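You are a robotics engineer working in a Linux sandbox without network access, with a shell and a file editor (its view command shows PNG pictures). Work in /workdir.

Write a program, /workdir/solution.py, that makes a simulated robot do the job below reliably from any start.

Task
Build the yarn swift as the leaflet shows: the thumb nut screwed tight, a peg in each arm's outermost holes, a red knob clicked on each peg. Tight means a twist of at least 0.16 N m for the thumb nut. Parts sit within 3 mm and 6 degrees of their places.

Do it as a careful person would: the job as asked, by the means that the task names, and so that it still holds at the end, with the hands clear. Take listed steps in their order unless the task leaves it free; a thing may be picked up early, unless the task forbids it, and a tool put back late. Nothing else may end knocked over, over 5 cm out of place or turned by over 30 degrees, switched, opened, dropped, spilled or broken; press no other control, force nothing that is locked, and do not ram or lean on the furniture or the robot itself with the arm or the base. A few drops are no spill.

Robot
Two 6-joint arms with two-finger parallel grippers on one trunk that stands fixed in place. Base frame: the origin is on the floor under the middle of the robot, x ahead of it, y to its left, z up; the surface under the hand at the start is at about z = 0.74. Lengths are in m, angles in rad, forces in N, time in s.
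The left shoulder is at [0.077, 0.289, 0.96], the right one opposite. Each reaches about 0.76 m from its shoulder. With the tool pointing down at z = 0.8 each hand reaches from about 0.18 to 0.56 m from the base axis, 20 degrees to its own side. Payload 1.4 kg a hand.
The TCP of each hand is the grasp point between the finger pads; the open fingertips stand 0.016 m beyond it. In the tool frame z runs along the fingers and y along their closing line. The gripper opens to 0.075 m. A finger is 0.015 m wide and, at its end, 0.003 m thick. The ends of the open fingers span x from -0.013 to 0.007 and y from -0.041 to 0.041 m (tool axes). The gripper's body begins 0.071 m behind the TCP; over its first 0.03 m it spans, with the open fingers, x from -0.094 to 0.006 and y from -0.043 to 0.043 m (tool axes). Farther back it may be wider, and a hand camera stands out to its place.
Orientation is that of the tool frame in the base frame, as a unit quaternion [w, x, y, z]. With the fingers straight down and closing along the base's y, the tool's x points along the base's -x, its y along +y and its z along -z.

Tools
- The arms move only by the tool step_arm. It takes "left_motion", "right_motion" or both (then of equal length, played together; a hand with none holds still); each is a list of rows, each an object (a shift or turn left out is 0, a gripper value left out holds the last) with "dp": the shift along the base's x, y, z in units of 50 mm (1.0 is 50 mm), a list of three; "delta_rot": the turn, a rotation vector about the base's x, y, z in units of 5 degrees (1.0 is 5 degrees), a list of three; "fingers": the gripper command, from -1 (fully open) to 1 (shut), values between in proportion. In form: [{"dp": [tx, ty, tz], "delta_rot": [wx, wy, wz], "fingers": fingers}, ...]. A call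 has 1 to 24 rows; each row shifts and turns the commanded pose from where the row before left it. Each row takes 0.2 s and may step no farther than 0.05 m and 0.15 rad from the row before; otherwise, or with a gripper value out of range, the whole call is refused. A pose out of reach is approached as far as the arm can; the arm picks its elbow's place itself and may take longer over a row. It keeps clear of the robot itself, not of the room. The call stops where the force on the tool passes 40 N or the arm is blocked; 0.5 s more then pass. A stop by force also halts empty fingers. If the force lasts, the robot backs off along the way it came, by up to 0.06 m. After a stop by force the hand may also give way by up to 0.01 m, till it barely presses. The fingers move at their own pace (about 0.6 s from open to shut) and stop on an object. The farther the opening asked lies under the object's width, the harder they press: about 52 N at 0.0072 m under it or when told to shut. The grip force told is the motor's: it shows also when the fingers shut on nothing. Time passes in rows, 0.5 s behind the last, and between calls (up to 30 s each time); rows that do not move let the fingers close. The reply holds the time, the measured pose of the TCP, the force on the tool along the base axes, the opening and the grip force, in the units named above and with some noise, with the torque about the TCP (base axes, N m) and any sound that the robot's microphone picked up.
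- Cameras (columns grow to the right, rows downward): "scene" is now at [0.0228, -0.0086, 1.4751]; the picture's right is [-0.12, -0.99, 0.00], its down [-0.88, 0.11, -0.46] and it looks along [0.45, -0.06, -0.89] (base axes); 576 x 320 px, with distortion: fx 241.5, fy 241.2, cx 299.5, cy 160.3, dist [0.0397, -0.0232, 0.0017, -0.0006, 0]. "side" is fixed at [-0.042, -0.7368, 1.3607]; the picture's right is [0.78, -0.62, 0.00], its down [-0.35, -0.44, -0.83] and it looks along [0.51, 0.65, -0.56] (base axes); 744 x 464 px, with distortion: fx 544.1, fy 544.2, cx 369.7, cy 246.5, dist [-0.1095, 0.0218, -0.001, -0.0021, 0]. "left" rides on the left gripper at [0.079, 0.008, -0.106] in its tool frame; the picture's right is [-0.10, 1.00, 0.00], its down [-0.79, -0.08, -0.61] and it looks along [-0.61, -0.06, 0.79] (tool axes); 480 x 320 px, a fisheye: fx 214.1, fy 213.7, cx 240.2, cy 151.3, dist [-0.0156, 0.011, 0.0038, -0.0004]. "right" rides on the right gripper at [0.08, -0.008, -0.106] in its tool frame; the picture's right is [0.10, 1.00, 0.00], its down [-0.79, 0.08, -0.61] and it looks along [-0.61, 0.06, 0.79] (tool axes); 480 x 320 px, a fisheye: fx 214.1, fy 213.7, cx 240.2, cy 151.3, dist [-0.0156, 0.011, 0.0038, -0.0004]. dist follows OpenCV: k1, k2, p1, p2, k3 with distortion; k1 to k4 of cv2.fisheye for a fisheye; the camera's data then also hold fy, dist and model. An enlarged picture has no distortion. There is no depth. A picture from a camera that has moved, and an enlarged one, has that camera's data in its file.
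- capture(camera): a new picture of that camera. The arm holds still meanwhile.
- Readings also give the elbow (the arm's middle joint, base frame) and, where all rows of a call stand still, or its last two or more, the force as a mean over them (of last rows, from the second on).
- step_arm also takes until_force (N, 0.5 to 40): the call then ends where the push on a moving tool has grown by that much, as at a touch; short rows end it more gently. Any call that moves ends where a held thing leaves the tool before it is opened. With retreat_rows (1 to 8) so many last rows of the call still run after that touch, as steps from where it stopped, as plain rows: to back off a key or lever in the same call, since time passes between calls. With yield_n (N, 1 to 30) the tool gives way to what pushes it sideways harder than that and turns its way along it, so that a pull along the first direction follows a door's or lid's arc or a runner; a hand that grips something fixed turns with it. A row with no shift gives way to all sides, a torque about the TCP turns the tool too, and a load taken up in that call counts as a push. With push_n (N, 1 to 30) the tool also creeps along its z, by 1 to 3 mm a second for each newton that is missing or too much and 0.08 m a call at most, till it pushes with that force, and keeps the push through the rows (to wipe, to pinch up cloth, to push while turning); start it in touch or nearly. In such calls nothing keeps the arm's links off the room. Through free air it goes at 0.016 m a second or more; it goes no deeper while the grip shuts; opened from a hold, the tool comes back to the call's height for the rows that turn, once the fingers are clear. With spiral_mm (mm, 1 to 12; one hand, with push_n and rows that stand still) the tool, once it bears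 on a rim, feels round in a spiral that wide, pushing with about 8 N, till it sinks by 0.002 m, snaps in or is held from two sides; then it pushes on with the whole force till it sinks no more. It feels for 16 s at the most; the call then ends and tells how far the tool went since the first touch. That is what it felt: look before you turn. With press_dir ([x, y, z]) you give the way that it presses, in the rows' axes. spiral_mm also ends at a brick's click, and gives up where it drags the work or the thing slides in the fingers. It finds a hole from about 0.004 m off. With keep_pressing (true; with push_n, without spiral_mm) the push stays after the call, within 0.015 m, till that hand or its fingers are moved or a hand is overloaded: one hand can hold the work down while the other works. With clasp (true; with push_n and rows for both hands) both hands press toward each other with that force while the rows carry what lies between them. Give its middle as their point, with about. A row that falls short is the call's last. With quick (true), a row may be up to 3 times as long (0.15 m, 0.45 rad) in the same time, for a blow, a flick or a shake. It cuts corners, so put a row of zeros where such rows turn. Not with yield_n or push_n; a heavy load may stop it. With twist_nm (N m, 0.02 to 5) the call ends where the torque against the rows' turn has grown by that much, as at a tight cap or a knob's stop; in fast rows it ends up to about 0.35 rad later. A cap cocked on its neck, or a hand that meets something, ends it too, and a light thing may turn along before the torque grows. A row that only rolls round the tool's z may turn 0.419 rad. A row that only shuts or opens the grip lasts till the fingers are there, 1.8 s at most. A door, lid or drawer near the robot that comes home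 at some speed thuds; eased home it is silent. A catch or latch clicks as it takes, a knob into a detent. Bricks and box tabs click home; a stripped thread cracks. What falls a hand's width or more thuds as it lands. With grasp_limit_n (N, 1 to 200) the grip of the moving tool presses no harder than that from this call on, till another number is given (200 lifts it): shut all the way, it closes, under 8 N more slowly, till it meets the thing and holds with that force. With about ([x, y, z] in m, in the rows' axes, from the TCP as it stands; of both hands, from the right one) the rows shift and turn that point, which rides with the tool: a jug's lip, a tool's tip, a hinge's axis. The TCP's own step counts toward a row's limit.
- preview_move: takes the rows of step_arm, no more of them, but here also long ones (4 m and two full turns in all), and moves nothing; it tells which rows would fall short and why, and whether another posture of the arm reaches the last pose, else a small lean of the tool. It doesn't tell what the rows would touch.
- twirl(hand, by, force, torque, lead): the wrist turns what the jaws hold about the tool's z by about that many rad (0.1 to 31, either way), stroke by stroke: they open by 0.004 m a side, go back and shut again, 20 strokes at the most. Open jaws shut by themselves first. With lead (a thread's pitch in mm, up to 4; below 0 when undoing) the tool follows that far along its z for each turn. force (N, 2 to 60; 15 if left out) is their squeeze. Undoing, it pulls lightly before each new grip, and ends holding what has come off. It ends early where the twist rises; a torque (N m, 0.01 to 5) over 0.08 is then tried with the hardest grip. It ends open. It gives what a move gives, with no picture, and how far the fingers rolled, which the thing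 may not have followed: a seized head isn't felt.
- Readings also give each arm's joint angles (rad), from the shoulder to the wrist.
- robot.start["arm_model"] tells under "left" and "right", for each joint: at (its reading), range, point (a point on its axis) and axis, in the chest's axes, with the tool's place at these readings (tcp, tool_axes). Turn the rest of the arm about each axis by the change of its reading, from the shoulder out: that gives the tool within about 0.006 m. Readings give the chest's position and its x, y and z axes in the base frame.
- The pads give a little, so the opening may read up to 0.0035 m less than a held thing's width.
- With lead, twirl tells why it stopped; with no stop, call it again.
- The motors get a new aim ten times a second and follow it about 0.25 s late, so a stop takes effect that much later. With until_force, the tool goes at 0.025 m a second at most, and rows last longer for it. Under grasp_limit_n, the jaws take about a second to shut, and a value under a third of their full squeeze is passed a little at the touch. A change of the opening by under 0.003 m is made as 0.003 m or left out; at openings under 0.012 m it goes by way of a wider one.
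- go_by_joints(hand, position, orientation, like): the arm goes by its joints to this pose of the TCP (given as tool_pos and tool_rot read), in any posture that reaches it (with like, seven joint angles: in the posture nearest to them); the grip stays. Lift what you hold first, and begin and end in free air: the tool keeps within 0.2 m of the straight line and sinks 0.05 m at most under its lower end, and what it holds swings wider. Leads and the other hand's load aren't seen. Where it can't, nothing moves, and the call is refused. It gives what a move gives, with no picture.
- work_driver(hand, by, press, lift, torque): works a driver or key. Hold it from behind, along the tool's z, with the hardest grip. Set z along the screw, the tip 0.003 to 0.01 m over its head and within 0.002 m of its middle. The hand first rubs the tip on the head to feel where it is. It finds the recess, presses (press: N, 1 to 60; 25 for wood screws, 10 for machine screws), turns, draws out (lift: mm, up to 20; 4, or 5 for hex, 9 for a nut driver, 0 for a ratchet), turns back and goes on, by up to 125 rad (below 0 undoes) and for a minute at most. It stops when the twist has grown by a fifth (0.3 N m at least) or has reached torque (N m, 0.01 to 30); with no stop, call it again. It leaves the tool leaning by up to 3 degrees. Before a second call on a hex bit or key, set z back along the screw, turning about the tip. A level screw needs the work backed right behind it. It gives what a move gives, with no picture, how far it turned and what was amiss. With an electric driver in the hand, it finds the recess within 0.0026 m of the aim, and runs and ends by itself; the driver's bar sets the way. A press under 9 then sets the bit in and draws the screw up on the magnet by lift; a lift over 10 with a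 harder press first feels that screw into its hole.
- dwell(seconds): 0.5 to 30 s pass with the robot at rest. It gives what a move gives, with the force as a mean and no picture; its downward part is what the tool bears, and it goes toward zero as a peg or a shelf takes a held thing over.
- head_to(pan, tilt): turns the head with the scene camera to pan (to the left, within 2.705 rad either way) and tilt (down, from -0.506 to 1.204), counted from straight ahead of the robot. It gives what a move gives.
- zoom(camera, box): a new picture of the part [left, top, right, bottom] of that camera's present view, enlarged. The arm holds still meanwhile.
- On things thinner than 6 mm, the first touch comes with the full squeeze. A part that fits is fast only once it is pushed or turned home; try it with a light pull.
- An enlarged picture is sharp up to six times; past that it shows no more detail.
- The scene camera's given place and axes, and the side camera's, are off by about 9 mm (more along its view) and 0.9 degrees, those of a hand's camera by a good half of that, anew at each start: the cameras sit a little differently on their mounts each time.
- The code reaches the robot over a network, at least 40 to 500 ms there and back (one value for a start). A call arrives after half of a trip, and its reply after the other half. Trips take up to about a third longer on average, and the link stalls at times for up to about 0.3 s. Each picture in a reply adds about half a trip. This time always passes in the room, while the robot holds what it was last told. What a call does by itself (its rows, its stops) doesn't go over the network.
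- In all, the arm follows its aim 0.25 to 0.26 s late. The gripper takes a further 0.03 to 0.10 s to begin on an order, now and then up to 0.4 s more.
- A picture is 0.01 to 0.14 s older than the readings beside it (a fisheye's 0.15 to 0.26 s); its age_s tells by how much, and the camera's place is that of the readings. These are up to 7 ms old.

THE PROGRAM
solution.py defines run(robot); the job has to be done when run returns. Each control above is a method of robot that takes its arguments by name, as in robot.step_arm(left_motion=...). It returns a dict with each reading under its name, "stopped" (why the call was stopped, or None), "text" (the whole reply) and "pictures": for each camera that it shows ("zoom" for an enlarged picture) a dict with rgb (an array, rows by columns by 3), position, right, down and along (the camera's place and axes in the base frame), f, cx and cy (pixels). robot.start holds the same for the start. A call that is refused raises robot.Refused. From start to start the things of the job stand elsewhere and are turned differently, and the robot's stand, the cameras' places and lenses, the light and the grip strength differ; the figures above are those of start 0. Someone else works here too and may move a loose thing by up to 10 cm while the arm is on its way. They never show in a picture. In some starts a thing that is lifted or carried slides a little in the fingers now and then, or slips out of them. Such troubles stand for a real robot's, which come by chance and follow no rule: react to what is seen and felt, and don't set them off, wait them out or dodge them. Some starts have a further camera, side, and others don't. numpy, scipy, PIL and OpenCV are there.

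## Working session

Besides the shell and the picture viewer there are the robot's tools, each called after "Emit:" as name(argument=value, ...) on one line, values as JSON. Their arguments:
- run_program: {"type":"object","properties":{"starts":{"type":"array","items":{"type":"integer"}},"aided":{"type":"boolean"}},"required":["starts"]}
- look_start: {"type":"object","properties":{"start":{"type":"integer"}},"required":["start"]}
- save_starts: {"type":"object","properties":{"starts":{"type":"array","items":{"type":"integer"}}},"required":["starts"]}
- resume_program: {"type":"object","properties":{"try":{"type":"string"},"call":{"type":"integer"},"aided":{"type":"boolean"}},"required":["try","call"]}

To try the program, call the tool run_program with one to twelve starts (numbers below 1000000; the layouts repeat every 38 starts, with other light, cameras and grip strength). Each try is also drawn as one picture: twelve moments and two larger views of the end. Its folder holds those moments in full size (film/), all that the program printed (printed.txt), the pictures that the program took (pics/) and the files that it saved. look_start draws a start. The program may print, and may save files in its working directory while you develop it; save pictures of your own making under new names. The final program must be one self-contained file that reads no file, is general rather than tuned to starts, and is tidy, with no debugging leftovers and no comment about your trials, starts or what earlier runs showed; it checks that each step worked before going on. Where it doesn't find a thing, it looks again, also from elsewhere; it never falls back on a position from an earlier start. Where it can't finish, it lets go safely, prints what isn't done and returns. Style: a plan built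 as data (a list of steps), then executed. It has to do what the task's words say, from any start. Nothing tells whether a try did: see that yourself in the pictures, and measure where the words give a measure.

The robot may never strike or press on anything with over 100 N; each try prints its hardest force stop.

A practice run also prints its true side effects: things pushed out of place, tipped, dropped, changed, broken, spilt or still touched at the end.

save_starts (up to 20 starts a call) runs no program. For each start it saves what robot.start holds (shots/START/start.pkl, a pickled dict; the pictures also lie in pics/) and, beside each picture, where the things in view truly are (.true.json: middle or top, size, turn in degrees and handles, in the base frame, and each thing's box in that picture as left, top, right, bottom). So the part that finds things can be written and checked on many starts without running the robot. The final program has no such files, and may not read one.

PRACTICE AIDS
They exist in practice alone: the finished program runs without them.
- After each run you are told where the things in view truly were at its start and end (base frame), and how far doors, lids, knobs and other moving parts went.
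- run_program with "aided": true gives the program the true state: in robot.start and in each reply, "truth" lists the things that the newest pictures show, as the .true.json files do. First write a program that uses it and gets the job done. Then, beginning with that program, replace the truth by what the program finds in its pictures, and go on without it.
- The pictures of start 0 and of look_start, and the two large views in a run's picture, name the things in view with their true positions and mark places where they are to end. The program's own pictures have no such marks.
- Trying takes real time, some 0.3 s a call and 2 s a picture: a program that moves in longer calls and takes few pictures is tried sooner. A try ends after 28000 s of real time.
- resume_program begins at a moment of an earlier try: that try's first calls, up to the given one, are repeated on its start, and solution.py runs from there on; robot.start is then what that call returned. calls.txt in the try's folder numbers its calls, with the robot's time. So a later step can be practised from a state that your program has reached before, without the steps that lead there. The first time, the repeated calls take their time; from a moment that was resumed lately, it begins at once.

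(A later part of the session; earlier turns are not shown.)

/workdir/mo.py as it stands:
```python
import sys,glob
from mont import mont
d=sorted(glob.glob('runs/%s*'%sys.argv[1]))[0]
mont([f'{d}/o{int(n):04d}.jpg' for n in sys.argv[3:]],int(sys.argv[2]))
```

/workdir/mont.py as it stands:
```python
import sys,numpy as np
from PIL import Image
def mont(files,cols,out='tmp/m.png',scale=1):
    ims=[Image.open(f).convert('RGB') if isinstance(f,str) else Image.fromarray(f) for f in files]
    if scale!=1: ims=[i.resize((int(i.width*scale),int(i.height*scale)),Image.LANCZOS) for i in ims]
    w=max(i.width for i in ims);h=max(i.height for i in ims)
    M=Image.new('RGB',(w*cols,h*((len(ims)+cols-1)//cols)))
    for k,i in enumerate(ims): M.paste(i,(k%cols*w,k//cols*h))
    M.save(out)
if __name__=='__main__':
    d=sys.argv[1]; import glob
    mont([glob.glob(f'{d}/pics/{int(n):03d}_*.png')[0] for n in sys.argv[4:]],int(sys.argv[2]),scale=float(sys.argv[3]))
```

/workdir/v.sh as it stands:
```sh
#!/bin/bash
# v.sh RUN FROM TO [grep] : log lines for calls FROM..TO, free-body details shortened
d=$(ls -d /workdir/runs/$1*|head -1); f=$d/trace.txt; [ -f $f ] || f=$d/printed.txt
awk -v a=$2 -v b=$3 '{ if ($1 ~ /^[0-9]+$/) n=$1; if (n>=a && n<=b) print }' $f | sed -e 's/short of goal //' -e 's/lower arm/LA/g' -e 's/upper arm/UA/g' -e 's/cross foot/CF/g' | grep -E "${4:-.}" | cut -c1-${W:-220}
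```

```bash
cd /workdir && cat src/f_bench.py
```

```text
# --------------------------------------------------------------------------- looking

KIT = [*BARS, "spacer", "washer", "nut"] + ["peg", "knob"] * 4
# kind: what it goes on, its height there, and how far over that it meets bolt, hole or pin
FITS = {"cross foot": ("foot", 0.0, 0.081), "spacer": ("foot", 0.018, 0.072),
        "washer": ("foot", 0.052, 0.038), "lower arm": ("foot", 0.058, 0.032),
        "upper arm": ("lower arm", 0.0, 0.023), "nut": ("foot", 0.0845, 0.0055),
        "peg": ("arms", 0.003, 0.015), "knob": ("peg", 0.082, 0.007)}
LAPPED = ("cross foot", "upper arm")                      # these drop into their base's notch
TWINS = {"lower arm": "upper arm", "upper arm": "lower arm"}      # alike but for the notch
PADS = np.array([-1, 0, 9]) * MM                          # the middle of the pads, in the tool's axes
IN_HAND = spread([1, 0.5, 1], [0.7, 3, 0.7])               # how a part may sit between the fingers
PLAY = {"lower arm": spread(0.4, [2, 2, 3]), "upper arm": spread(0.3, 0.7),     # and on its base
        "peg": spread([0.3, 0.3, 1], [1.2, 1.2, 0.1]), "nut": spread([0.4, 0.4, 1.5], 0.1)}


def tally(bodies):
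    """The share of their outlines that agreed with the last pictures, and the points on these."""
    seen = sum(body.seen for body in bodies)
    return sum(body.support * body.seen for body in bodies) / max(seen, 1), seen


def zoom_box(lens, P, magnify):
    """The part of a camera's view around a point given in its axes."""
    half = (np.full(2, lens.size[1]) if lens.fisheye else lens.size) / 2 / magnify
    middle = np.clip(lens.project(P), half, lens.size - half)
    return [int(round(v)) for v in (*(middle - half), *(middle + half))]


class Bench:
    """What is known of the things on the table, and the ways to look at them."""

    def __init__(self, robot):
        self.robot = robot
        self.arms = [Arm(robot, hand) for hand in ("left", "right")]
        self.bodies, self.phantoms = [], []
        self.platform, self.trunk = Body("platform", pose()), Body("trunk", pose())
        self.head_error = pose()

    def all(self, kind):
        return [body for body in self.bodies if body.kind == kind]

    def one(self, kind):
        if not self.all(kind):
            raise Setback(f"the {kind} is not to be seen")
        return self.all(kind)[0]

    def built(self, kind):
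        return [body for body in self.all(kind) if body.base is not None]

    def loose(self, kind):
        return [body for body in self.all(kind) if body.base is None]

    def seats(self, kind):
        """The empty seats for a kind of part, each as its base and its pose on that."""
        on, z, _ = FITS[kind]
        if kind == "peg":
            seats = [(bar, flat(side * HOLES[-1] * MM, 0, z)) for bar in self.swift()[1:] for side in (1, -1)]
        elif kind == "knob":
            seats = [(peg, flat(0, 0, z)) for peg in self.built("peg")]
        else:
            yaws = range(0, 180, 15) if kind == "lower arm" else [90 * (kind in LAPPED)]
            seats = [(self.one(on), flat(0, 0, z, yaw * DEG)) for yaw in yaws]
        return [(base, seat) for base, seat in seats if not any(
            rider.kind == kind and np.linalg.norm((rider.home - seat)[:2, 3]) < 0.01 for rider in base.riders)]

    def swift(self):
        """The parts of the swift that can move against each other or the board."""
        return self.all("foot") + self.built("lower arm") + self.built("upper arm")

    def missing(self):
        """The kinds of the parts that are neither on the table nor in a hand."""
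        known = self.bodies + [arm.load for arm in self.arms if arm.load]
        return list((Counter(KIT) - Counter(body.kind for body in known)).elements())

    def forget(self, body):
        self.bodies = [other for other in self.bodies if other not in body.family]
        body.mount(None)

    def distrust(self, body):
        self.forget(body)
        self.phantoms.append(body)

    def around(self, arm=None):
        hand = [gripper(arm.opening + 0.001 * arm.shut)] + [arm.load] * bool(arm.load) if arm else []
        return self.bodies + [self.platform] + hand

    def seek(self, sight, bodies, body, span):
        """Searches about for a body that has moved. Feet and arms share the bolt but turn apart."""
        if body.carried:
            most = 8 if body.support > 0.6 else 72
            sight.seek(body, bodies, Y, PADS, np.arange(-most, most + 1, 4) * DEG, 0.014)
            if tilt_of(inv(body.home) @ body.T) > 10 * DEG:
                body.home = body.T
            return
        rotors = self.built("lower arm") if body in self.swift() else []
        for rotor in rotors:
            rotor.mount(None)
        turns = np.arange(-45, 46, 1.5) * DEG if body.kind in BARS else np.zeros(1)
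        sight.seek(body, bodies, Z, body.p, turns, span, max(0.003, span / 20))
        for rotor in rotors:
            foot = self.one("foot")
            foot.place(shifted(foot.T, (body.p - foot.p) * [1, 1, 0]))
            rotor.mount(foot, flat(0, 0, rotor.p[2] - foot.p[2], yaw_of(rotor.T) - yaw_of(foot.T)))

    def adjust(self, sight, bodies, free, span=0.021):
        """Fits the camera and the free bodies; searches about for those that do not agree."""
        def fit():
            for body in free:
                body.cov = (body.slack * (carry_over(IN_HAND, body.T) + spread([0, 0, 3], 0)) if body.carried
                            else PLAY[body.kind] if body.base else on_top(body.T))
            return sight.fit(bodies, free, (7, 5, 4, 3, 3), only=[b for b in bodies if b.kind != "gripper"])

        agreement, swift = fit(), self.swift()
        for body in sorted(free, key=lambda b: b not in swift[1:]):
            group = [b for b in body.family if body in swift[1:] or not set(b.chain) & set(swift[1:])]
            support, seen = tally(group)
            enough = (0.97 if len(sight.views) > 1 else 0.6) if body.carried else 0.5
            if seen < 20 or support > enough or body.base and body not in swift[:2]:
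                continue
            camera, states = sight.C, [dict(vars(b)) for b in bodies]
            self.seek(sight, bodies, body, span)
            again, (better, shown) = fit(), tally(group)
            if better > support + 0.15 * (1 - support) and better * shown > 0.8 * support * seen + 5:
                agreement = again
            else:
                sight.C = camera
                for other, state in zip(bodies, states):
                    vars(other).update(state)
        return agreement

    def overview(self):
        """Pictures of the head's camera: the whole, and each half of the board enlarged."""
        view = View(self.robot.capture(camera="scene")["pictures"]["scene"])
        sight = Sight([view], view.T @ self.head_error, spread(9, 1))
        board = self.bodies[0].T if self.bodies else find_board(sight)
        if board is None:
            raise Setback("the board is not to be seen")
        for side in (1, -1):
            corners = list(itertools.product((-0.2, 0.21), (-0.04 * side, 0.46 * side), (0, 0.04)))
            uv = view.project(apply(inv(sight.C) @ board, corners))
            part = zoom_box(view, view.rays([(uv.min(0) + uv.max(0)) / 2])[0],
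                            max(1.5, (view.size / np.ptp(uv, axis=0)).min()))
            sight.views.append(View(self.robot.zoom(camera="scene", box=part)["pictures"]["zoom"]))
        if not self.bodies:
            first = [Body("board", board)]
            first += Search(sight, first + [self.platform]).find(BARS, 0.35)
            for body in first:
                body.cov = on_top(body.T, 15, 2)
            if sight.fit(first + [self.platform], first, (8, 6, 4, 3, 3)) < 0.45:
                raise Setback("the board does not look as it should")
            self.bodies, self.head_error = first[:1], inv(view.T) @ sight.C
        return sight

    def shoot(self, arm, close=None, wide=True, magnify=2.0):
        """Takes the hand camera's whole view and one enlarged around a point in the room."""
        views = []
        if wide:
            views.append(View(self.robot.capture(camera=arm.hand)["pictures"][arm.hand]))
        if close is not None:
            part = zoom_box(arm.lens, apply(inv(arm.T @ arm.mount), close), magnify)
            views.append(View(self.robot.zoom(camera=arm.hand, box=part)["pictures"]["zoom"]))
        moved = arm.since_look()
        return Sight(views, arm.T @ arm.mount, spread(1 + 4 * moved, 0.3 + 1.5 * moved), arm.mount)

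    def orient(self, arm, sight):
        """Finds where the camera stands from the room's edges in its whole view."""
        bodies, guess, tries = self.around(arm), sight.C, []
        apart = [body for body in self.bodies if not body.base and not body.riders]
        for span, marks in ((max(2 * np.sqrt(sight.cov[3, 3]), 2 * DEG), self.bodies),
                            (7 * DEG, apart), (12 * DEG, apart)):
            sight.C = guess
            sight.aim(bodies, span, marks)
            agreement = sight.fit(bodies, (), (9, 6, 4), only=marks, start=guess)
            tries.append((min(agreement, 1.5 * tally(apart)[0] + 10 / (1 + tally(apart)[1])), sight.C))
            if tries[-1][0] > 0.45:
                break
        sight.C = max(tries, key=lambda t: t[0])[1]

    def look(self, arm, close=None, free=(), wide=False):
        """Fits the hand's pose and that of the free bodies to new pictures of its camera."""
        far = arm.since_look() > 0.15
        sight, bodies = self.shoot(arm, close, wide or far or close is None), self.around(arm)
        if far:
            self.orient(arm, sight)
        if self.adjust(sight, bodies, list(free)) < 0.2:
            raise Setback(f"the {arm.hand} camera does not show what it should")
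        arm.correct(sight.C @ inv(arm.mount))
        return sight

    def cross_look(self, arm, other, base):
        """Settles, from the other hand's camera, what a hand's own cannot tell: how far off
        the part in that hand is, compared with the base that it is to go on."""
        part, hand = arm.load, Body("gripper", arm.T)
        ray = np.r_[unit((inv(part.T) @ arm.mount)[:3, 3]), 0, 0, 0]
        twin = Body(part.kind, arm.T @ part.T, np.outer(ray, ray) * (4 * MM) ** 2
                    + carry_over(spread(0.5, [0.5, 4, 0.5]), pose(R=part.T[:3, :3])))
        hand.solids = hand_solids(arm.opening)
        sight = self.shoot(other, twin.p, False, min(6, 11 * np.linalg.norm(twin.p - other.T[:3, 3]) + 0.5))
        sight.cov, bodies = spread(3, 0.3), self.around(other) + [hand, twin]
        sight.aim(bodies, 0.8 * DEG, self.bodies + [twin])
        sight.fit(bodies, [twin], (10, 7, 5, 4, 3, 3), only=[base, twin])
        if all(body.support > 0.55 and body.seen > 8 for body in (base, twin)):
            part.T = part.home = inv(arm.T) @ twin.T
            part.slack = 0.1

    def calibrate(self, arm):
        """Finds how the camera sits on its hand, from the fingers in its view."""
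        sight = self.shoot(arm, apply(arm.T, [0, 0, -0.005]), magnify=1.6)
        self.orient(arm, sight)
        hand, view = gripper(arm.opening), sight.views[-1]
        bodies, frame = [hand, Body("screen", pose(), carried=True)], sight.frame(hand)
        shifts = np.array([pose(p) for p in itertools.product(np.arange(-20, 21, 2) * MM, repeat=3)])
        outline = Outline(view, sight.place(bodies), [hand], 8)
        hand.home = hand.T = shifts[outline.scan(view, frame @ shifts @ inv(frame), 4.0).argmax()]
        sight.fit(bodies, [hand], (6, 4, 3, 2), camera=False, only=[hand])
        if hand.support < 0.6:
            raise Setback(f"the {arm.hand} camera does not show its fingers")
        sight.mount = arm.mount = inv(hand.T) @ arm.mount
        arm.correct(sight.C @ inv(arm.mount))
        return sight

    def inspect(self, arm, part):
        """Looks at a loose part from close by, and finds it anew if it is not where it was."""
        before = part.T
        sight = self.look(arm, part.middle, [part], wide=True)
        search = Search(sight, [body for body in self.around(arm) if body is not part])
        best = search.trial(part.kind, inv(search.board.T) @ part.T)
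        if part.kind not in BARS:
            best = search.resettle(best)
            if best.support < 0.78 or best.toppled:
                best = max(best, search.resettle(best, part.kind != "washer"), key=lambda body: body.merit)
            if best.support < 0.4 or best.total < 15:
                best = max([best] + search.trials([part.kind]), key=lambda body: body.merit)
        elif best.support < 0.85:
            best = max([best] + search.trials([part.kind]), key=lambda bar: bar.support * min(bar.seen, 150))
        if best.support < 0.25 or best.total < 10:
            self.distrust(part)
            raise Setback(f"the {part.kind} is not where it was")
        part.T = spun_like(best.T, before, np.pi if part.kind in BARS else 1e-9)
        if part.kind in TWINS and best.support + 0.03 < search.trial(
                TWINS[part.kind], inv(search.board.T) @ part.T).support:
            self.bodies = [Body(TWINS[body.kind], body.T) if body.kind in TWINS and not body.base else body
                           for body in self.bodies]
            raise Setback("the two arms were taken for each other")
```

```bash
cd /workdir && W=190 ./v.sh 040_start10 135 215 | sed -E 's/\| (UA|foot) [^|]*//g'
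```

```text
 135   look [1.6 4.0 3.0 -0.2 -0.2 0.5] board 0.92 | LA [-1.7 -0.2 0 0 0 0] 0.98/256 E[-11,-4,0]y1t0/0
 139  trim 3 x [-4.8 -4.2 -7.8 0 0.8 -0.5] -> [-0.3 -1.3 -0.1 0.1 0.6 -0.3] left 0.6
 140  grip 0.000 ->0.0294
 140  forget LA@[614, 181, 749]
 141  -> take True
 141 insert left foot@[437, -33, 749] 
 142  travel left [455, -50, 889] off [9.2 4.2 9.1 -0.5 -1.1 1.1]
 142  line_up left foot@[437, -33, 749]  0.032  0
 144   look [-2.7 -4.2 -4.3 0.2 0 -0.6] board 0.87 | LA [2.6 0.4 4.2 -0.3 -0.5 -1.0] 0.84/263 E[-12,-5,2]y1t1/2 
 150   trim 6 x [9.9 8.5 -6.0 -0.5 -1.5 2.7] -> [0.7 -0.9 0.9 -1.2 -0.9 2.4] left 1.3
 152   look [0.7 0.8 1.3 0.1 -0.1 0.3] board 0.86 | LA [0.9 0 0.1 -0.1 -0.2 0.1] 0.81/284 E[-12,-6,2]y0t1/1 
 153   trim 1 x [-0.7 -1.0 -0.5 -1.1 -0.7 2.0] -> [0.1 0.3 -0.9 -0.9 -0.9 2.2] left 0.7
 154  soft  [-1.0 1.1 -8.0 0.6 0.5 0] F [-5.4 4.9 0.4] tz 0.00 open 0.0294
 155  push 4 [-1.4 1.1 -5.1 0.4 0.7 0] F [2.0 -2.0 7.0] tz 0.00 open 0.0294
 155  slide_down left  
 155   -> slide_down False
the LA did not go in; once more
 156  soft  [-0.7 -0.8 -3.4 -0.3 -0.1 0] F [1.6 -0.3 -4.6] tz -0.10 open 0.0294
 156  line_up left foot@[436, -33, 749]  0.032  -0.002
 158   look [-0.8 -0.8 -1.2 -0.1 0.3 -0.2] board 0.85 | LA [-1.7 0 3.3 0.6 3.9 0.5] 0.46/298 E[-12,-5,4]y1t4/5 
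 163   trim 5 x [4 -3 -14 -4 -3 -0] -> [0.5 -0.5 0.6 -0.3 1.0 0.4] left 0.7
 165   look [0.6 0.9 1.6 0.2 0 0.2] board 0.82 | LA [0 -0.1 0.1 -0.2 0 0] 0.53/288 E[-11,-5,4]y0t1/0 
 169   trim 4 x [0 -1.4 -1.1 -0.3 0.9 0.1] -> [0.2 -0.5 -0.7 0 0.7 -0.7] left 1.0
 171   look [0.1 -0.2 -0.4 0 0 -0.1] board 0.82 | LA [0 0 -0.1 0.1 0 0] 0.51/285 E[-11,-5,4]y1t1/0 
 171   trim 0 x [0.1 -0.3 -0.2 -0.1 0.7 -0.6] -> [0.1 -0.3 -0.2 -0.1 0.7 -0.6] left 0.6
 172  soft  [-1.7 1.4 -9.3 0.6 0.8 0.1] F [-5.2 4.5 2.6] tz 0.01 open 0.0294
 173  push 4 [-1.4 2.2 -6.4 0.7 0.8 0] F [-0.2 0.3 8.0] tz -0.03 open 0.0294
 173  slide_down left  
 173   -> slide_down False
the LA did not go in; once more
 174  soft  [-0.7 1.9 -1.7 0.3 0.1 0.4] F [0.4 -0.2 -3.4] tz 0.11 open 0.0294
 174  line_up left foot@[437, -33, 749]  0.032  0.002
 176   look [-0.5 -0.4 -0.8 -0.1 0 0] board 0.84 | LA [-1.9 0 2.3 0.2 4.4 0] 0.65/274 E[-13,-5,4]y1t4/5 
 182   trim 6 x [0.8 1.4 -8.7 -3.2 -3.4 0.3] -> [0 -0.9 -0.2 -0.3 0.5 0.5] left 1.5
 184   look [-0.3 0.8 0.3 -0.2 -0.1 0] board 0.82 | LA [0.1 0 0 0 0.2 0] 0.63/266 E[-13,-4,4]y1t1/0 
 185   trim 1 x [0.2 -1.3 -0.4 -0.3 0.6 0.4] -> [-0.3 0.3 -0.9 0.3 0.6 -0.2] left 0.5
 187   look [0 0.3 -0.1 0.1 0 0] board 0.82 | LA [-0.4 0 0.1 0 -0.3 0.1] 0.59/265 E[-13,-3,3]y0t1/0 
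 187   trim 0 x [-0.1 -0.3 -1.0 0.4 0.8 -0.2] -> [-0.1 -0.3 -1.0 0.4 0.8 -0.2] left 0.7
 188  soft  [-1.2 1.2 -8.5 0.7 0.9 0.1] F [-5.5 4.6 3.0] tz 0.04 open 0.0294
 189  push 4 [-1.1 1.6 -6.5 0.5 0.4 0.2] F [-5.5 2.4 5.5] tz 0.04 open 0.0294
 189  slide_down left  
 189   -> slide_down False
the LA did not go in; once more
 190  soft  [0.4 0.1 -2.2 0.2 -0.3 0.2] F [0.1 0.7 -4.8] tz 0.02 open 0.0294
 190  line_up left foot@[437, -32, 749]  0.032  -0.004
 192   look [0.1 -0.1 -1.1 0.1 0 0.1] board 0.86 | LA [-4.6 -0.4 -1.4 -0.3 5.1 0.1] 0.85/233 E[-16,-1,1]y0t5/5 
 198   trim 6 x [7.2 -6.1 -8.7 -3.7 -4.6 -0.1] -> [-0.7 0.5 0.5 0.7 0.5 -0.5] left 1.3
 200   look [0.4 0.2 1.1 -0.1 0.1 -0.2] board 0.81 | LA [-0.7 0.1 0.3 0.1 0 0] 0.92/207 E[-16,0,1]y1t2/2 
 200   trim 0 x [-0.7 -0.3 -0.8 0.8 0.5 -0.2] -> [-0.7 -0.3 -0.8 0.8 0.5 -0.2] left 1.0
 201  soft  [-0.8 1.1 -6.0 0.6 0.6 0] F [-3.9 3.6 2.5] tz 0.01 open 0.0294
 202  push 4 [-0.8 1.8 -3.4 0.4 0.4 0.2] F [-4.7 3.6 3.8] tz 0.07 open 0.0294
 202  slide_down left  
 203   soft  [-6 5 -16 1 1 -0] F [-0.2 0.6 4.9] tz 0.06 open 0.0294
 203   -> slide_down False
the LA did not go in; once more
 204  soft  [-2.4 1.6 -0.8 0.2 0 0] F [-0.5 0 -4.4] tz 0.02 open 0.0294
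put the arm with its notch up on the bolt: the LA does not go in
 204 recover
 205  soft  [0 -0.4 0.8 0 -0.2 -0.2] F [-2.1 1.2 -2.4] tz 0.01 open 0.0294
 206  soft  [-1.9 0.8 -2.0 0.2 0.2 0.1] F [-0.4 -0.4 -3.9] tz 0.04 open 0.0294
== checkpoint real 386s call 206
 207 travel left [360, 300, 1000] off [-3.6 -3.1 -4.9 -0.3 2.0 -0.6]
#### done: find the parts 4 calls
== checkpoint real 391s call 210
 210 insert left foot@[437, -33, 749] 
 211  travel left [454, -50, 886] off [4.2 2.6 5.4 -0.3 -0.9 0.5]
 211  line_up left foot@[437, -33, 749]  0.032  0
 213   look [1.1 0.4 0.7 -0.1 -0.1 0.3] board 0.81 | LA [-3.1 -0.2 3.0 0 6.0 0] 0.92/179 E[-16,0,2]y1t7/7 
```

```bash
cd /workdir && cat src/d_arm.py && cat tru.py && cat w.py
```

```text
# --------------------------------------------------------------------------- the arms

FRICTION = np.array([7, 26, 18, 22, 18, 18]) * 1e-3      # how far a moving joint trails its aim
LAG = np.array([-FRICTION, FRICTION])                    # the same, going either way
SCATTER = np.array([1.5, 4, 4, 3, 3, 4]) * 1e-3          # how much a joint's stop scatters
STIFFNESS = np.array([80, 80, 80, 10, 10, 10])           # N m for each rad that a joint trails
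OPEN = 0.075


class Setback(Exception):
    """A step did not go as it should."""


class Chain:
    """The six joints of one arm."""

    def __init__(self, model, chest):
        used = [k for k, (low, high) in enumerate(model["range"]) if high > low]
        self.home = np.array(model["at"])[used]
        self.low, self.high = np.array(model["range"])[used].T
        self.points = apply(chest, np.array(model["point"])[used])
        self.axes = unit(np.array(model["axis"])[used] @ chest[:3, :3].T)
        self.tool = chest @ pose(model["tcp"], squared(np.array(model["tool_axes"]).T))
        upper, fore = unit(np.diff(self.points[1:4], axis=0))
        self.low[1:3] = -0.2, self.home[2] - np.arccos(upper @ fore) + 0.1

    def links(self, q):
        """Tool poses, and each joint's axis and place, for rows of joint angles."""
        q = np.atleast_2d(q)
        T = np.tile(np.eye(4), (len(q), 1, 1))
        axes, points = np.zeros((2, len(q), 6, 3))
        for k, (axis, point) in enumerate(zip(self.axes, self.points)):
            axes[:, k], points[:, k] = T[:, :3, :3] @ axis, T[:, :3, :3] @ point + T[:, :3, 3]
            step = np.tile(np.eye(4), (len(q), 1, 1))
            step[:, :3, :3] = Rotation.from_rotvec((q[:, k:k + 1] - self.home[k]) * axis).as_matrix()
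            step[:, :3, 3] = point - step[:, :3, :3] @ point
            T = T @ step
        return T @ self.tool, axes, points

    def forward(self, q):
        """Tool poses and Jacobians for rows of joint angles."""
        T, axes, points = self.links(q)
        J = np.concatenate([np.cross(axes, T[:, None, :3, 3] - points), axes], 2)
        return T, J.transpose(0, 2, 1)

    def solve(self, goals, seed=None, offset=0.0):
        """Readings for tool poses, and how far each stays from its limits (-1: no reach)."""
        goals = np.reshape(goals, (-1, 4, 4))
        q = np.tile(self.home if seed is None else seed, (len(goals), 1))
        if seed is None:
            q[:, 0] += (self.bearing(goals[:, :3, 3]) - self.bearing(self.points[3])) * self.axes[0, 2]
            q[:, 5] = 0
        for _ in range(25):
            T, J = self.forward(q + offset)
            error = pose_errors(goals, T)
            if np.abs(error).max() < 2e-5:
                break
            Jt = J.transpose(0, 2, 1)
            step = (Jt @ np.linalg.solve(J @ Jt + 2e-5 * np.eye(6), error[..., None]))[..., 0]
            q = np.clip(q + step / np.maximum(1, np.abs(step).max(1, keepdims=True) / 0.5),
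                        self.low, self.high)
        margin = np.minimum(q - self.low, self.high - q).min(1)
        return q, np.where(np.abs(error).max(1) < 1e-3, margin, -1.0)

    def bearing(self, points):
        away = np.asarray(points)[..., :2] - self.points[0, :2]
        return np.arctan2(away[..., 1], away[..., 0])

    def distance(self, point):
        return np.linalg.norm((point - self.points[0])[..., :2], axis=-1)


class Arm:
    """One arm: its readings, what they are off by, and moves that allow for friction.

    Joint angles are always those that are read; poses are always true ones.
    """

    def __init__(self, robot, hand):
        start = robot.start
        chest = pose(start["chest position"], squared(np.array(start["chest axes"]).T))
        self.robot, self.hand, self.chain = robot, hand, Chain(start["arm_model"][hand], chest)
        self.q, self.load, self.lag = self.chain.home, None, LAG
        self.side, self.error, self.heard, self.shut = np.sign(self.chain.points[0, 1]), np.zeros(12), "", False
        self.goal, self.shunned = None, []                # where it went last, and where things went wrong
        self.doubt = np.diag(np.r_[0.02, 0.02, 0.03, [0.05] * 3, 0.012, 0.012, 0.004, [0.01] * 3] ** 2)
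        self.note(start)
        self.aim, self.adrift, self.looked, self.calibrated = self.q.copy(), False, None, False
        self.lens = View(start["pictures"][hand])
        self.mount = inv(self.reading) @ self.lens.T

    def note(self, reply):
        w, *xyz = reply[self.hand + "_tool_rot"]
        self.reading = pose(reply[self.hand + "_tool_pos"], Rotation.from_quat([*xyz, w]).as_matrix())
        self.q = self.chain.solve(self.reading, self.q)[0][0]
        self.opening, self.twist = reply[self.hand + "_opening"], reply[self.hand + "_torque"][2]
        self.heard += str(reply.get("heard") or "")
        return reply

    def forward(self, q):
        T, J = self.chain.forward(q + self.error[:6])
        return nudged(T, self.error[6:]), J

    def solve(self, goals, seed=None):
        return self.chain.solve(nudged(np.reshape(goals, (-1, 4, 4)), -self.error[6:]), seed,
                                self.error[:6])

    @property
    def T(self):
        return self.forward(self.q)[0][0]

    def since_look(self):
        """How far the joints have gone since the hand was last seen, at most 1; 4 before that."""
        return 4.0 if self.looked is None else min(1.0, np.abs(self.q - self.looked).max())

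    def correct(self, T):
        """Shares what the tool is seen to be off by between the joints and a local remainder."""
        moved = min(1.0, self.since_look())
        self.doubt[6:, 6:] += spread(0.5 + 2 * moved, 0.1 + 0.4 * moved)
        poses, J = self.forward(self.q)
        H = np.c_[J[0], np.eye(6)]
        gain = self.doubt @ H.T @ np.linalg.inv(H @ self.doubt @ H.T)
        self.doubt -= gain @ H @ self.doubt
        for _ in range(2):
            self.error += gain @ pose_errors(T[None], self.T[None])[0]
        self.looked = self.q.copy()

    def rows(self, aims, grip=None):
        """Rows that take the commanded pose through these joint angles."""
        poses = self.chain.forward(np.vstack([self.aim, aims]))[0]
        rows = []
        for step in pose_errors(poses[1:], poses[:-1]):
            count = int(max(np.linalg.norm(step[:3]) / 0.049, np.linalg.norm(step[3:]) / 0.148)) + 1
            row = {"dp": (step[:3] / count / 0.05).tolist(),
                   "delta_rot": (step[3:] / count / (5 * DEG)).tolist()}
            if grip is not None:
                row["fingers"] = float(np.clip(1 - 2 * grip / OPEN, -1, 1))
            rows += [row] * count
        return rows

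    def send(self, aims, grip=None, **options):
        aims = np.clip(aims, self.chain.low - 0.02, self.chain.high - 0.004)
        rows = self.rows(aims, grip)
        self.aim, self.shut = aims[-1].copy(), self.shut if grip is None else grip == 0
        for first in range(0, len(rows), 24):
            reply = self.note(self.robot.step_arm(
                **{self.hand + "_motion": rows[first:first + 24]}, **options))
            if reply["stopped"] or any(key.startswith(self.hand + " hand out") for key in reply):
                self.aim, self.adrift = self.q.copy(), True
                break
        if self.load is not None and self.opening < 0.006:
            kind, self.load = self.load.kind, None
            raise Setback(f"the {kind} has left the fingers")
        return reply

    def allowance(self, way):
        """How far ahead to aim joints that go down (-1), stand (0) or go up (1)."""
        return np.choose(way + 1, [self.lag[0], self.lag.mean(0), self.lag[1]])

    def follow(self, path, grip=None, free=True, push=0.0, **options):
        """Goes through joint angles, each joint aimed ahead by what its friction takes,
        and by what makes the tool press down with the force push.

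        After a move in free air, what is left over goes into the next moves' allowance.
        """
        first, last, way, aims = self.q, self.q.copy(), np.zeros(6, int), []
        for q in path:
            moves = np.abs(q - last) > 1e-3
            way[moves], last[moves] = np.sign(q - last)[moves], q[moves]
            aims.append(last + self.allowance(way))
        aims = list(aims - np.reshape(push, (-1, 1)) * self.forward(np.array(path))[1][:, 2] / STIFFNESS)
        adrift, self.adrift = self.adrift, False
        reply = self.send(aims + aims[-1:] * 2, grip, **options)
        if free and not self.adrift:
            if adrift:
                self.aim += self.q - last
            else:
                stuck = np.abs(self.q - first) < 0.3 * np.abs(last - first)
                left = np.clip(last - self.q, -0.03, 0.03) + stuck * way * SCATTER
                share = 0.5 * np.abs(way) + 0.2 * np.array([-way, way])
                self.lag = np.clip(self.lag + share * left, LAG - 0.06, LAG + 0.06)
        self.adrift |= adrift and not free
        return reply

    def press(self, force):
        """Pushes from where the tool stands; what gives way takes about 1 N a mm off the force."""
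        give = force @ self.forward(self.q)[1][0][:3] / STIFFNESS
        aim = self.q + give + self.allowance((np.sign(give) * (np.abs(give) > 0.004)).astype(int))
        return self.send([self.aim + (aim - self.aim) * t for t in (1 / 3, 2 / 3, 1, 1)])

    def relax(self):
        return self.follow([self.q], free=False)

    def rungs(self, q, count):
        """Joint angles that lift the tool from q in steps of 2 cm; it leans where a joint ends."""
        found, weights = [q], np.array([1, 1, 1, 0.15, 0.15, 0.15])[:, None]
        for _ in range(count):
            A = np.vstack([weights * self.forward(q)[1][0], 0.01 * np.eye(6)])
            room = np.minimum(self.chain.low + 0.07 - q, -1e-6), np.maximum(self.chain.high - 0.07 - q, 1e-6)
            q = q + lsq_linear(A, np.r_[0.02 * Z, np.zeros(9)], room).x
            found.append(q)
        return found

    def line(self, *goals, pace=0.03):
        """Joint angles along straight lines through tool poses."""
        poses = [self.T]
        for goal in goals:
            T, error = poses[-1], pose_errors(goal[None], poses[-1][None])[0]
            count = int(max(np.linalg.norm(error[:3]), 0.3 * np.linalg.norm(error[3:])) / pace) + 1
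            poses += [nudged(T, error * t / count) for t in range(1, count + 1)]
        q, margin = self.solve(poses[1:], self.q)
        if margin.min() < 0:
            raise Setback(f"the {self.hand} hand does not reach that far")
        return q

    def sweep(self, *corners, pace=0.04):
        """Joint angles, a row's length apart, along straight lines through the corners."""
        path = [self.q]
        for corner in corners:
            q = path[-1]
            poses = self.chain.forward(q + np.linspace(0, 1, 9)[:, None] * (corner - q))[0]
            steps = pose_errors(poses[1:], poses[:-1])
            count = int(8 * max(np.linalg.norm(steps[:, :3], axis=1).max(),
                                0.29 * np.linalg.norm(steps[:, 3:], axis=1).max()) / pace) + 1
            path += [q + (corner - q) * t / count for t in range(1, count + 1)]
        return np.array(path[1:])

    def move(self, *goals, pace=0.03, **options):
        return self.follow(self.line(*goals, pace=pace), **options)

    def grip(self, opening, **options):
        return self.send([self.aim], opening, **options)

    def trim(self, goal, point, slack, rounds=6):
        """Nudges those joints that best bring a point of the tool to its place at the goal.

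        slack holds, as rows, shifts and turns of about the size that may be left over.
        Gives what is left over in those units.
        """
        weight, at, lag = np.linalg.inv(slack).T, pose(point), self.lag
        for attempt in range(rounds + 1):
            T, J = (a[0] for a in self.forward(self.q))
            J[:3] += np.cross(J[3:].T, T[:3, :3] @ point).T
            A, error = weight @ J, weight @ pose_errors((goal @ at)[None], (T @ at)[None])[0]
            if np.abs(error).max() < 1 or attempt == rounds:
                break
            choices = []
            for chosen in map(np.array, itertools.product((False, True), repeat=6)):
                if chosen.any():
                    step = np.zeros(6)
                    step[chosen] = np.linalg.lstsq(A[:, chosen], error, rcond=None)[0]
                    scatter = ((A * SCATTER)[:, chosen] ** 2).sum() * (0.3 if attempt < rounds - 3 else 1)
                    choices.append((((error - A @ step) ** 2).sum() + 0.3 * np.abs(step / 0.05).sum()
                                    + scatter, step))
            cost, step = min(choices, key=lambda choice: choice[0])
            if cost > error @ error:
                break
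            self.follow([self.q + step])
        if np.abs(error).max() > 2:                       # held up by something else than friction
            self.lag = lag
        return np.abs(error).max()
"""tru.py RUN FROM TO names.. : true poses of the things nearest to the moving hand, call by call"""
exec(open('dev.py').read())
import sys,re
d=sorted(glob.glob('runs/%s*'%sys.argv[1]))[0]; st,log=pickle.load(open(d+'/log.pkl','rb'))
m=re.findall(r"^RESUME=\('[^']*', ?(\d+)\)",open(d+'/solution.py').read(),re.M); base=int(m[-1]) if m else 0
p=None
for i,(n,k,r) in enumerate(log,base+1):
    if n=='step_arm': h='left' if 'left_motion' in k else 'right'; p=np.array(r[h+'_tool_pos'])
    if int(sys.argv[2])<=i<=int(sys.argv[3]) and n=='step_arm':
        out=[]
        for name in sys.argv[4:]:
            ts=[t for t in r.get('truth',[]) if name in t['name'] and 'centre' in t]
            if ts: t=min(ts,key=lambda t:np.linalg.norm(t['centre']-p)); out.append('%s %s t%d y%d'%(name,np.round(np.array(t['centre'])*1000).astype(int).tolist(),t['tilt'],t['yaw']))
        print(i,'F',np.round(r[h+'_force']).astype(int).tolist(),*out,r.get('heard',''))
import traceback,os
NAMES={'foot':'swift foot','cross foot':'cross foot','spacer':'swift spacer','washer':'thrust washer','nut':'thumb nut','peg':'swift peg','knob':'peg knob','lower arm':'swift arm','upper arm':'swift arm'}
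DEPTH=[0]; REC=[None]; T00=time.time()
def ncall(): return BASE[0]+len(REC[0].log)
TRACE=open('trace.txt','w',buffering=1); _print=print
def say(*a): TRACE.write('%4d '%ncall()+' '*DEPTH[0]+' '.join(str(x) for x in a)+'\n')
def print(*a,**k):
    s=' '.join(str(x) for x in a); TRACE.write(s+'\n')
    if not s.startswith(('####','==')): _print('%4d'%ncall(),s[:200])
def brief(x):
    if isinstance(x,Arm): return x.hand
    if isinstance(x,Body): return '%s@%s'%(x.kind,np.round(x.p*1000).astype(int).tolist())
    if isinstance(x,Plan):
        if x.cost==np.inf: return 'NOPLAN'
        if x.stance is None: return 'put c%.1f'%x.cost
        G=inv(x.stance)@x.at; z=G[:3,2]
        return '<c%.1f %s %s pitch %d along %d roll %d tilt %d>'%(x.cost,x.arm.hand,brief(x.part),round(np.degrees(np.arctan2(z[0],-z[2]))),apply(G,PADS)[0]*1000,np.degrees(np.arcsin(G[2,1])),tilt_of(x.part.T)/DEG)
    if isinstance(x,(float,np.floating)): return '%.3f'%x
    if isinstance(x,(bool,int,str,np.bool_)): return str(x)
    return ''
def traced(cls,name,result=False):
    f=getattr(cls,name)
    def g(s,*a,**k):
        say(name,*[brief(x) for x in a]); DEPTH[0]+=1
        try: out=f(s,*a,**k)
        finally: DEPTH[0]-=1
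        if result: say(' ->',name,brief(out))
        return out
    setattr(cls,name,g)
for n in 'take push_arms slide_down press_peg press_knob'.split(): traced(Fitter,n,True)
for n in 'let_go set_down put_aside relocate turn_arms line_up insert screw'.split(): traced(Fitter,n)
for n in 'survey view_from watcher'.split(): traced(Hands,n)
for n in 'inspect forget'.split(): traced(Bench,n)
for n in 'recover give_up'.split(): traced(Builder,n)
def terr(body,arm):
    tru=[r.get('truth') for n,k,r in REC[0].log[-2:] if r.get('truth')]
    T=arm.T@body.T if body.carried else body.T
    h=0.09 if body.kind=='foot' else extent(body.kind)[1]
    c=apply(T,Z*h/2); ts=[t for x in tru for t in x if t['name']==NAMES.get(body.kind) and 'centre' in t]
    if not ts: return ''
    t=min(ts,key=lambda t:np.linalg.norm(t['centre']-c)); s='E%s'%np.round((c-t['centre'])*1000).astype(int).tolist()
    if body.kind in BARS and 'yaw' in t: s+='y%.0f'%(wrap(yaw_of(T)-t['yaw']*DEG,np.pi)/DEG)
    if 'tilt' in t: s+='t%.0f/%.0f'%(tilt_of(T)/DEG,min(t['tilt'],180-t['tilt']))
    return s.replace(' ','')
def short(v): return '['+' '.join('%.1f'%x for x in v).replace('-0.0','0').replace('0.0','0')+']' if np.abs(v).max()<9.95 else '['+' '.join('%.0f'%x for x in v)+']'
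def shown(sight,bodies):
    if not OVERLAYS: return
    ims=[overlay(sight,bodies,k,1,step=4) for k in range(len(sight.views))]
    H=max(i.shape[0] for i in ims); im=np.hstack([np.pad(i,((0,H-i.shape[0]),(0,0),(0,0))) for i in ims])
    Image.fromarray(im).save('o%04d.jpg'%ncall(),quality=90)
_look=Bench.look
def _look2(b,arm,close=None,free=(),wide=False):
    old=[x.T.copy() for x in free]; T0=arm.T; keep=[]; sh=b.shoot
    if STATES: pre=io.BytesIO(); _P(pre).dump((b,(arm,close,list(free),wide)))
    b.shoot=lambda *a,**k:(keep.append(sh(*a,**k)),keep[-1])[1]
    try: return _look(b,arm,close,free,wide)
    finally:
        del b.shoot
        if STATES: open('look%04d.pkl'%ncall(),'wb').write(pre.getvalue())
        if keep:
            shown(keep[0],b.around(arm))
            say('look',short(err(arm.T,T0)),'board %.2f'%b.bodies[0].support,*['| %s %s %.2f/%d %s'%(x.kind,short(untwist(inv(o)@x.T)*np.r_[[1000]*3,[57.3]*3]),x.support,x.seen,terr(x,arm)) for x,o in zip(free,old)])
Bench.look=_look2
_cross=Bench.cross_look
def _cross2(b,arm,other,base):
    old=arm.load.T.copy(); keep=[]; fit=Sight.fit
    if STATES: pre=io.BytesIO(); _P(pre).dump((b,(arm,other,base)))
    Sight.fit=lambda s,bodies,*a,**k:(keep.append((s,bodies)),fit(s,bodies,*a,**k))[1]
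    try: _cross(b,arm,other,base)
    finally: Sight.fit=fit
    if STATES: open('cross%04d.pkl'%ncall(),'wb').write(pre.getvalue())
    s,bodies=keep[-1]; t=bodies[-1]; shown(s,bodies)
    say('cross',short(untwist(inv(old)@inv(arm.T)@t.T)*np.r_[[1000]*3,[57.3]*3]),'%.2f/%d'%(t.support,t.seen),terr(t,arm),'base %.2f/%d'%(base.support,base.seen),terr(base,arm),'' if not np.allclose(old,arm.load.T) else 'IGNORED')
Bench.cross_look=_cross2
_press=Arm.press
def _press2(a,f):
    T=a.T; r=_press(a,f); say('press',short(f),'went',short(err(a.T,T)),'F',short(np.array(r[a.hand+'_force']))); return r
Arm.press=_press2
_cal=Bench.calibrate
def _cal2(b,arm):
    m=arm.mount; s=_cal(b,arm); shown(s,b.around(arm)); say('calibrate',arm.hand,fmt(inv(m)@arm.mount),'off',short(err(arm.T,arm.reading))); return s
Bench.calibrate=_cal2
_ov=Bench.overview
def _ov2(b):
    s=_ov(b); shown(s,b.around()); return s
Bench.overview=_ov2
_find=Search.find
def _find2(s,kinds,sure=0.55):
    out=_find(s,kinds,sure)
    if kinds: say('find',sure,*['| %s t%d %.2f %s'%(brief(x),tilt_of(x.T)/DEG,x.support,terr(x,None)) for x in out],'MISSING' if len(out)<len(kinds) else '')
    return out
Search.find=_find2
_send=Arm.send
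def _send2(a,aims,grip=None,**k):
    n=len(REC[0].log)
    try: return _send(a,aims,grip,**k)
    finally:
        for _,kk,r in REC[0].log[n:]:
            odd={x:r[x] for x in r if x=='heard' or (x=='stopped' and r[x]) or 'hand out' in x or 'leant' in x or 'touch' in x}
            odd.update({l:'' for l in r.get('text','').split('\n') if ': ' not in l and l.strip() and not l.startswith('Pic')})
            if odd: say('!!',a.hand,str(odd)[:200])
        if grip is not None and len(aims)==1: say('grip',brief(float(grip)),'->%.4f'%a.opening)
Arm.send=_send2
_follow=Arm.follow
def _follow2(a,path,grip=None,free=True,push=0.0,**k):
    r=_follow(a,path,grip,free,push,**k)
    if not free: say('push' if push else 'soft',push or '','short of goal',short(err(a.forward(path[-1])[0][0],a.T)),'F',short(np.array(r[a.hand+'_force'])),'tz %.2f'%a.twist,'open %.4f'%a.opening)
    return r
Arm.follow=_follow2
_trim=Arm.trim
def _trim2(a,goal,point,slack,rounds=6):
    n=ncall(); e0=err(goal@pose(point),a.T@pose(point)); out=_trim(a,goal,point,slack,rounds)
    say('trim',ncall()-n,'x',short(e0),'->',short(err(goal@pose(point),a.T@pose(point))),'left %.1f'%out); return out
Arm.trim=_trim2
_travel=Hands.travel
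def _travel2(b,arm,goal,grip=None):
    pre=io.BytesIO(); _P(pre).dump((b,(arm,goal,grip)))
    try: _travel(b,arm,goal,grip)
    except Setback: open('travel%04d.pkl'%ncall(),'wb').write(pre.getvalue()); raise
    say('travel',arm.hand,np.round(goal[:3,3]*1000).astype(int).tolist(),'off',short(err(goal,arm.T)))
Hands.travel=_travel2
class Stop(BaseException): pass
_run=run
def run(robot):
    global Builder
    r=REC[0]=Rec(robot); made=Builder
    if RESUME:
        b,_=restore(r,*RESUME); factory=lambda r:b
        class Old: start=pickle.load(open('/workdir/shots/0/start.pkl','rb'))
        fresh=made(Old)
        for x,y in [(b,fresh)]+list(zip(b.arms,fresh.arms))+[(x,Body(x.kind,pose())) for x in b.bodies+[a.load for a in b.arms if a.load]]:
            for k,v in vars(y).items(): vars(x).setdefault(k,v)
    else: factory=made
    done=[0]
    for k,(name,action,*a) in enumerate(PLAN):
        def step(b,*a,action=action,name=name,k=k):
            globals()['Builder']=made
            if ncall()>done[0]:
                done[0]=ncall(); checkpoint(b,'real %.0fs'%(time.time()-T00))
            if k>=UNTIL or ncall()>MAXCALLS: raise Stop()
            n=ncall(); action(b,*a)
            if ncall()>n: print('#### done:',name,ncall()-n,'calls')
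        PLAN[k]=(name,step,*a)
    done[0]=BASE[0]; Builder=factory
    global TRIES; TRIES=min(TRIES,MAXTRIES)
    try: _run(r)
    except Stop: print('stopped')
    except Exception: traceback.print_exc(file=sys.stdout)
    finally:
        for n,k,x in r.log:
            for p in x.get('pictures',{}).values(): p['rgb']=cv2.imencode('.png',np.asarray(p['rgb']))[1] if SAVEPICS else None
        r.save(); print('total calls',ncall(),'real %.0fs'%(time.time()-T00),'cpu %.0f'%time.process_time(),{k:round(v) for k,v in SPENT.items()})
import sys
```

```bash
cd /workdir && W=230 ./v.sh 040_start10 142 156 ; python3 tru.py 040_start10 150 160 "swift arm" "swift foot"; grep -n "def bar\|lower arm\|HOLES" src/b_model.py
```

```text
 142  travel left [455, -50, 889] off [9.2 4.2 9.1 -0.5 -1.1 1.1]
 142  line_up left foot@[437, -33, 749]  0.032  0
 144   look [-2.7 -4.2 -4.3 0.2 0 -0.6] board 0.87 | LA [2.6 0.4 4.2 -0.3 -0.5 -1.0] 0.84/263 E[-12,-5,2]y1t1/2 | foot [-0.9 0 0 0 0 0] 0.86/126 E[-10,-8,0]y0t0/0
 150   trim 6 x [9.9 8.5 -6.0 -0.5 -1.5 2.7] -> [0.7 -0.9 0.9 -1.2 -0.9 2.4] left 1.3
 152   look [0.7 0.8 1.3 0.1 -0.1 0.3] board 0.86 | LA [0.9 0 0.1 -0.1 -0.2 0.1] 0.81/284 E[-12,-6,2]y0t1/1 | foot [-0.1 0 0 0 0 0] 0.85/102 E[-10,-8,0]y0t0/0
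 153   trim 1 x [-0.7 -1.0 -0.5 -1.1 -0.7 2.0] -> [0.1 0.3 -0.9 -0.9 -0.9 2.2] left 0.7
 154  soft  [-1.0 1.1 -8.0 0.6 0.5 0] F [-5.4 4.9 0.4] tz 0.00 open 0.0294
 155  push 4 [-1.4 1.1 -5.1 0.4 0.7 0] F [2.0 -2.0 7.0] tz 0.00 open 0.0294
 155  slide_down left  
 155   -> slide_down False
the LA did not go in; once more
 156  soft  [-0.7 -0.8 -3.4 -0.3 -0.1 0] F [1.6 -0.3 -4.6] tz -0.10 open 0.0294
 156  line_up left foot@[436, -33, 749]  0.032  -0.002
150 F [0, 0, -2] swift arm [450, -27, 851] t1 y-47 swift foot [446, -25, 794] t0 y-15 
153 F [0, -1, -1] swift arm [449, -28, 852] t1 y-47 swift foot [446, -25, 794] t0 y-15 
154 F [-5, 5, 0] swift arm [448, -28, 848] t2 y-47 swift foot [446, -25, 794] t0 y-15 
155 F [2, -2, 7] swift arm [449, -28, 848] t5 y-47 swift foot [446, -25, 794] t0 y-15 
156 F [2, 0, -5] swift arm [447, -27, 862] t5 y-45 swift foot [446, -25, 794] t0 y-15 
159 F [7, -7, -1] swift arm [448, -27, 850] t1 y-45 swift foot [446, -25, 794] t0 y-15 
160 F [-4, 3, -2] swift arm [449, -27, 849] t0 y-45 swift foot [446, -25, 794] t0 y-15 
88:def bar(length, stuff, notch_up, holes=()):
104:HOLES = (100, 130, 160)
121:    "lower arm": bar(360, "wood", True, HOLES),
122:    "upper arm": bar(360, "wood", False, HOLES),
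```

```bash
cd /workdir && python3 mo.py 040_start10 1 144 152 158
```

```text
(no output)
```

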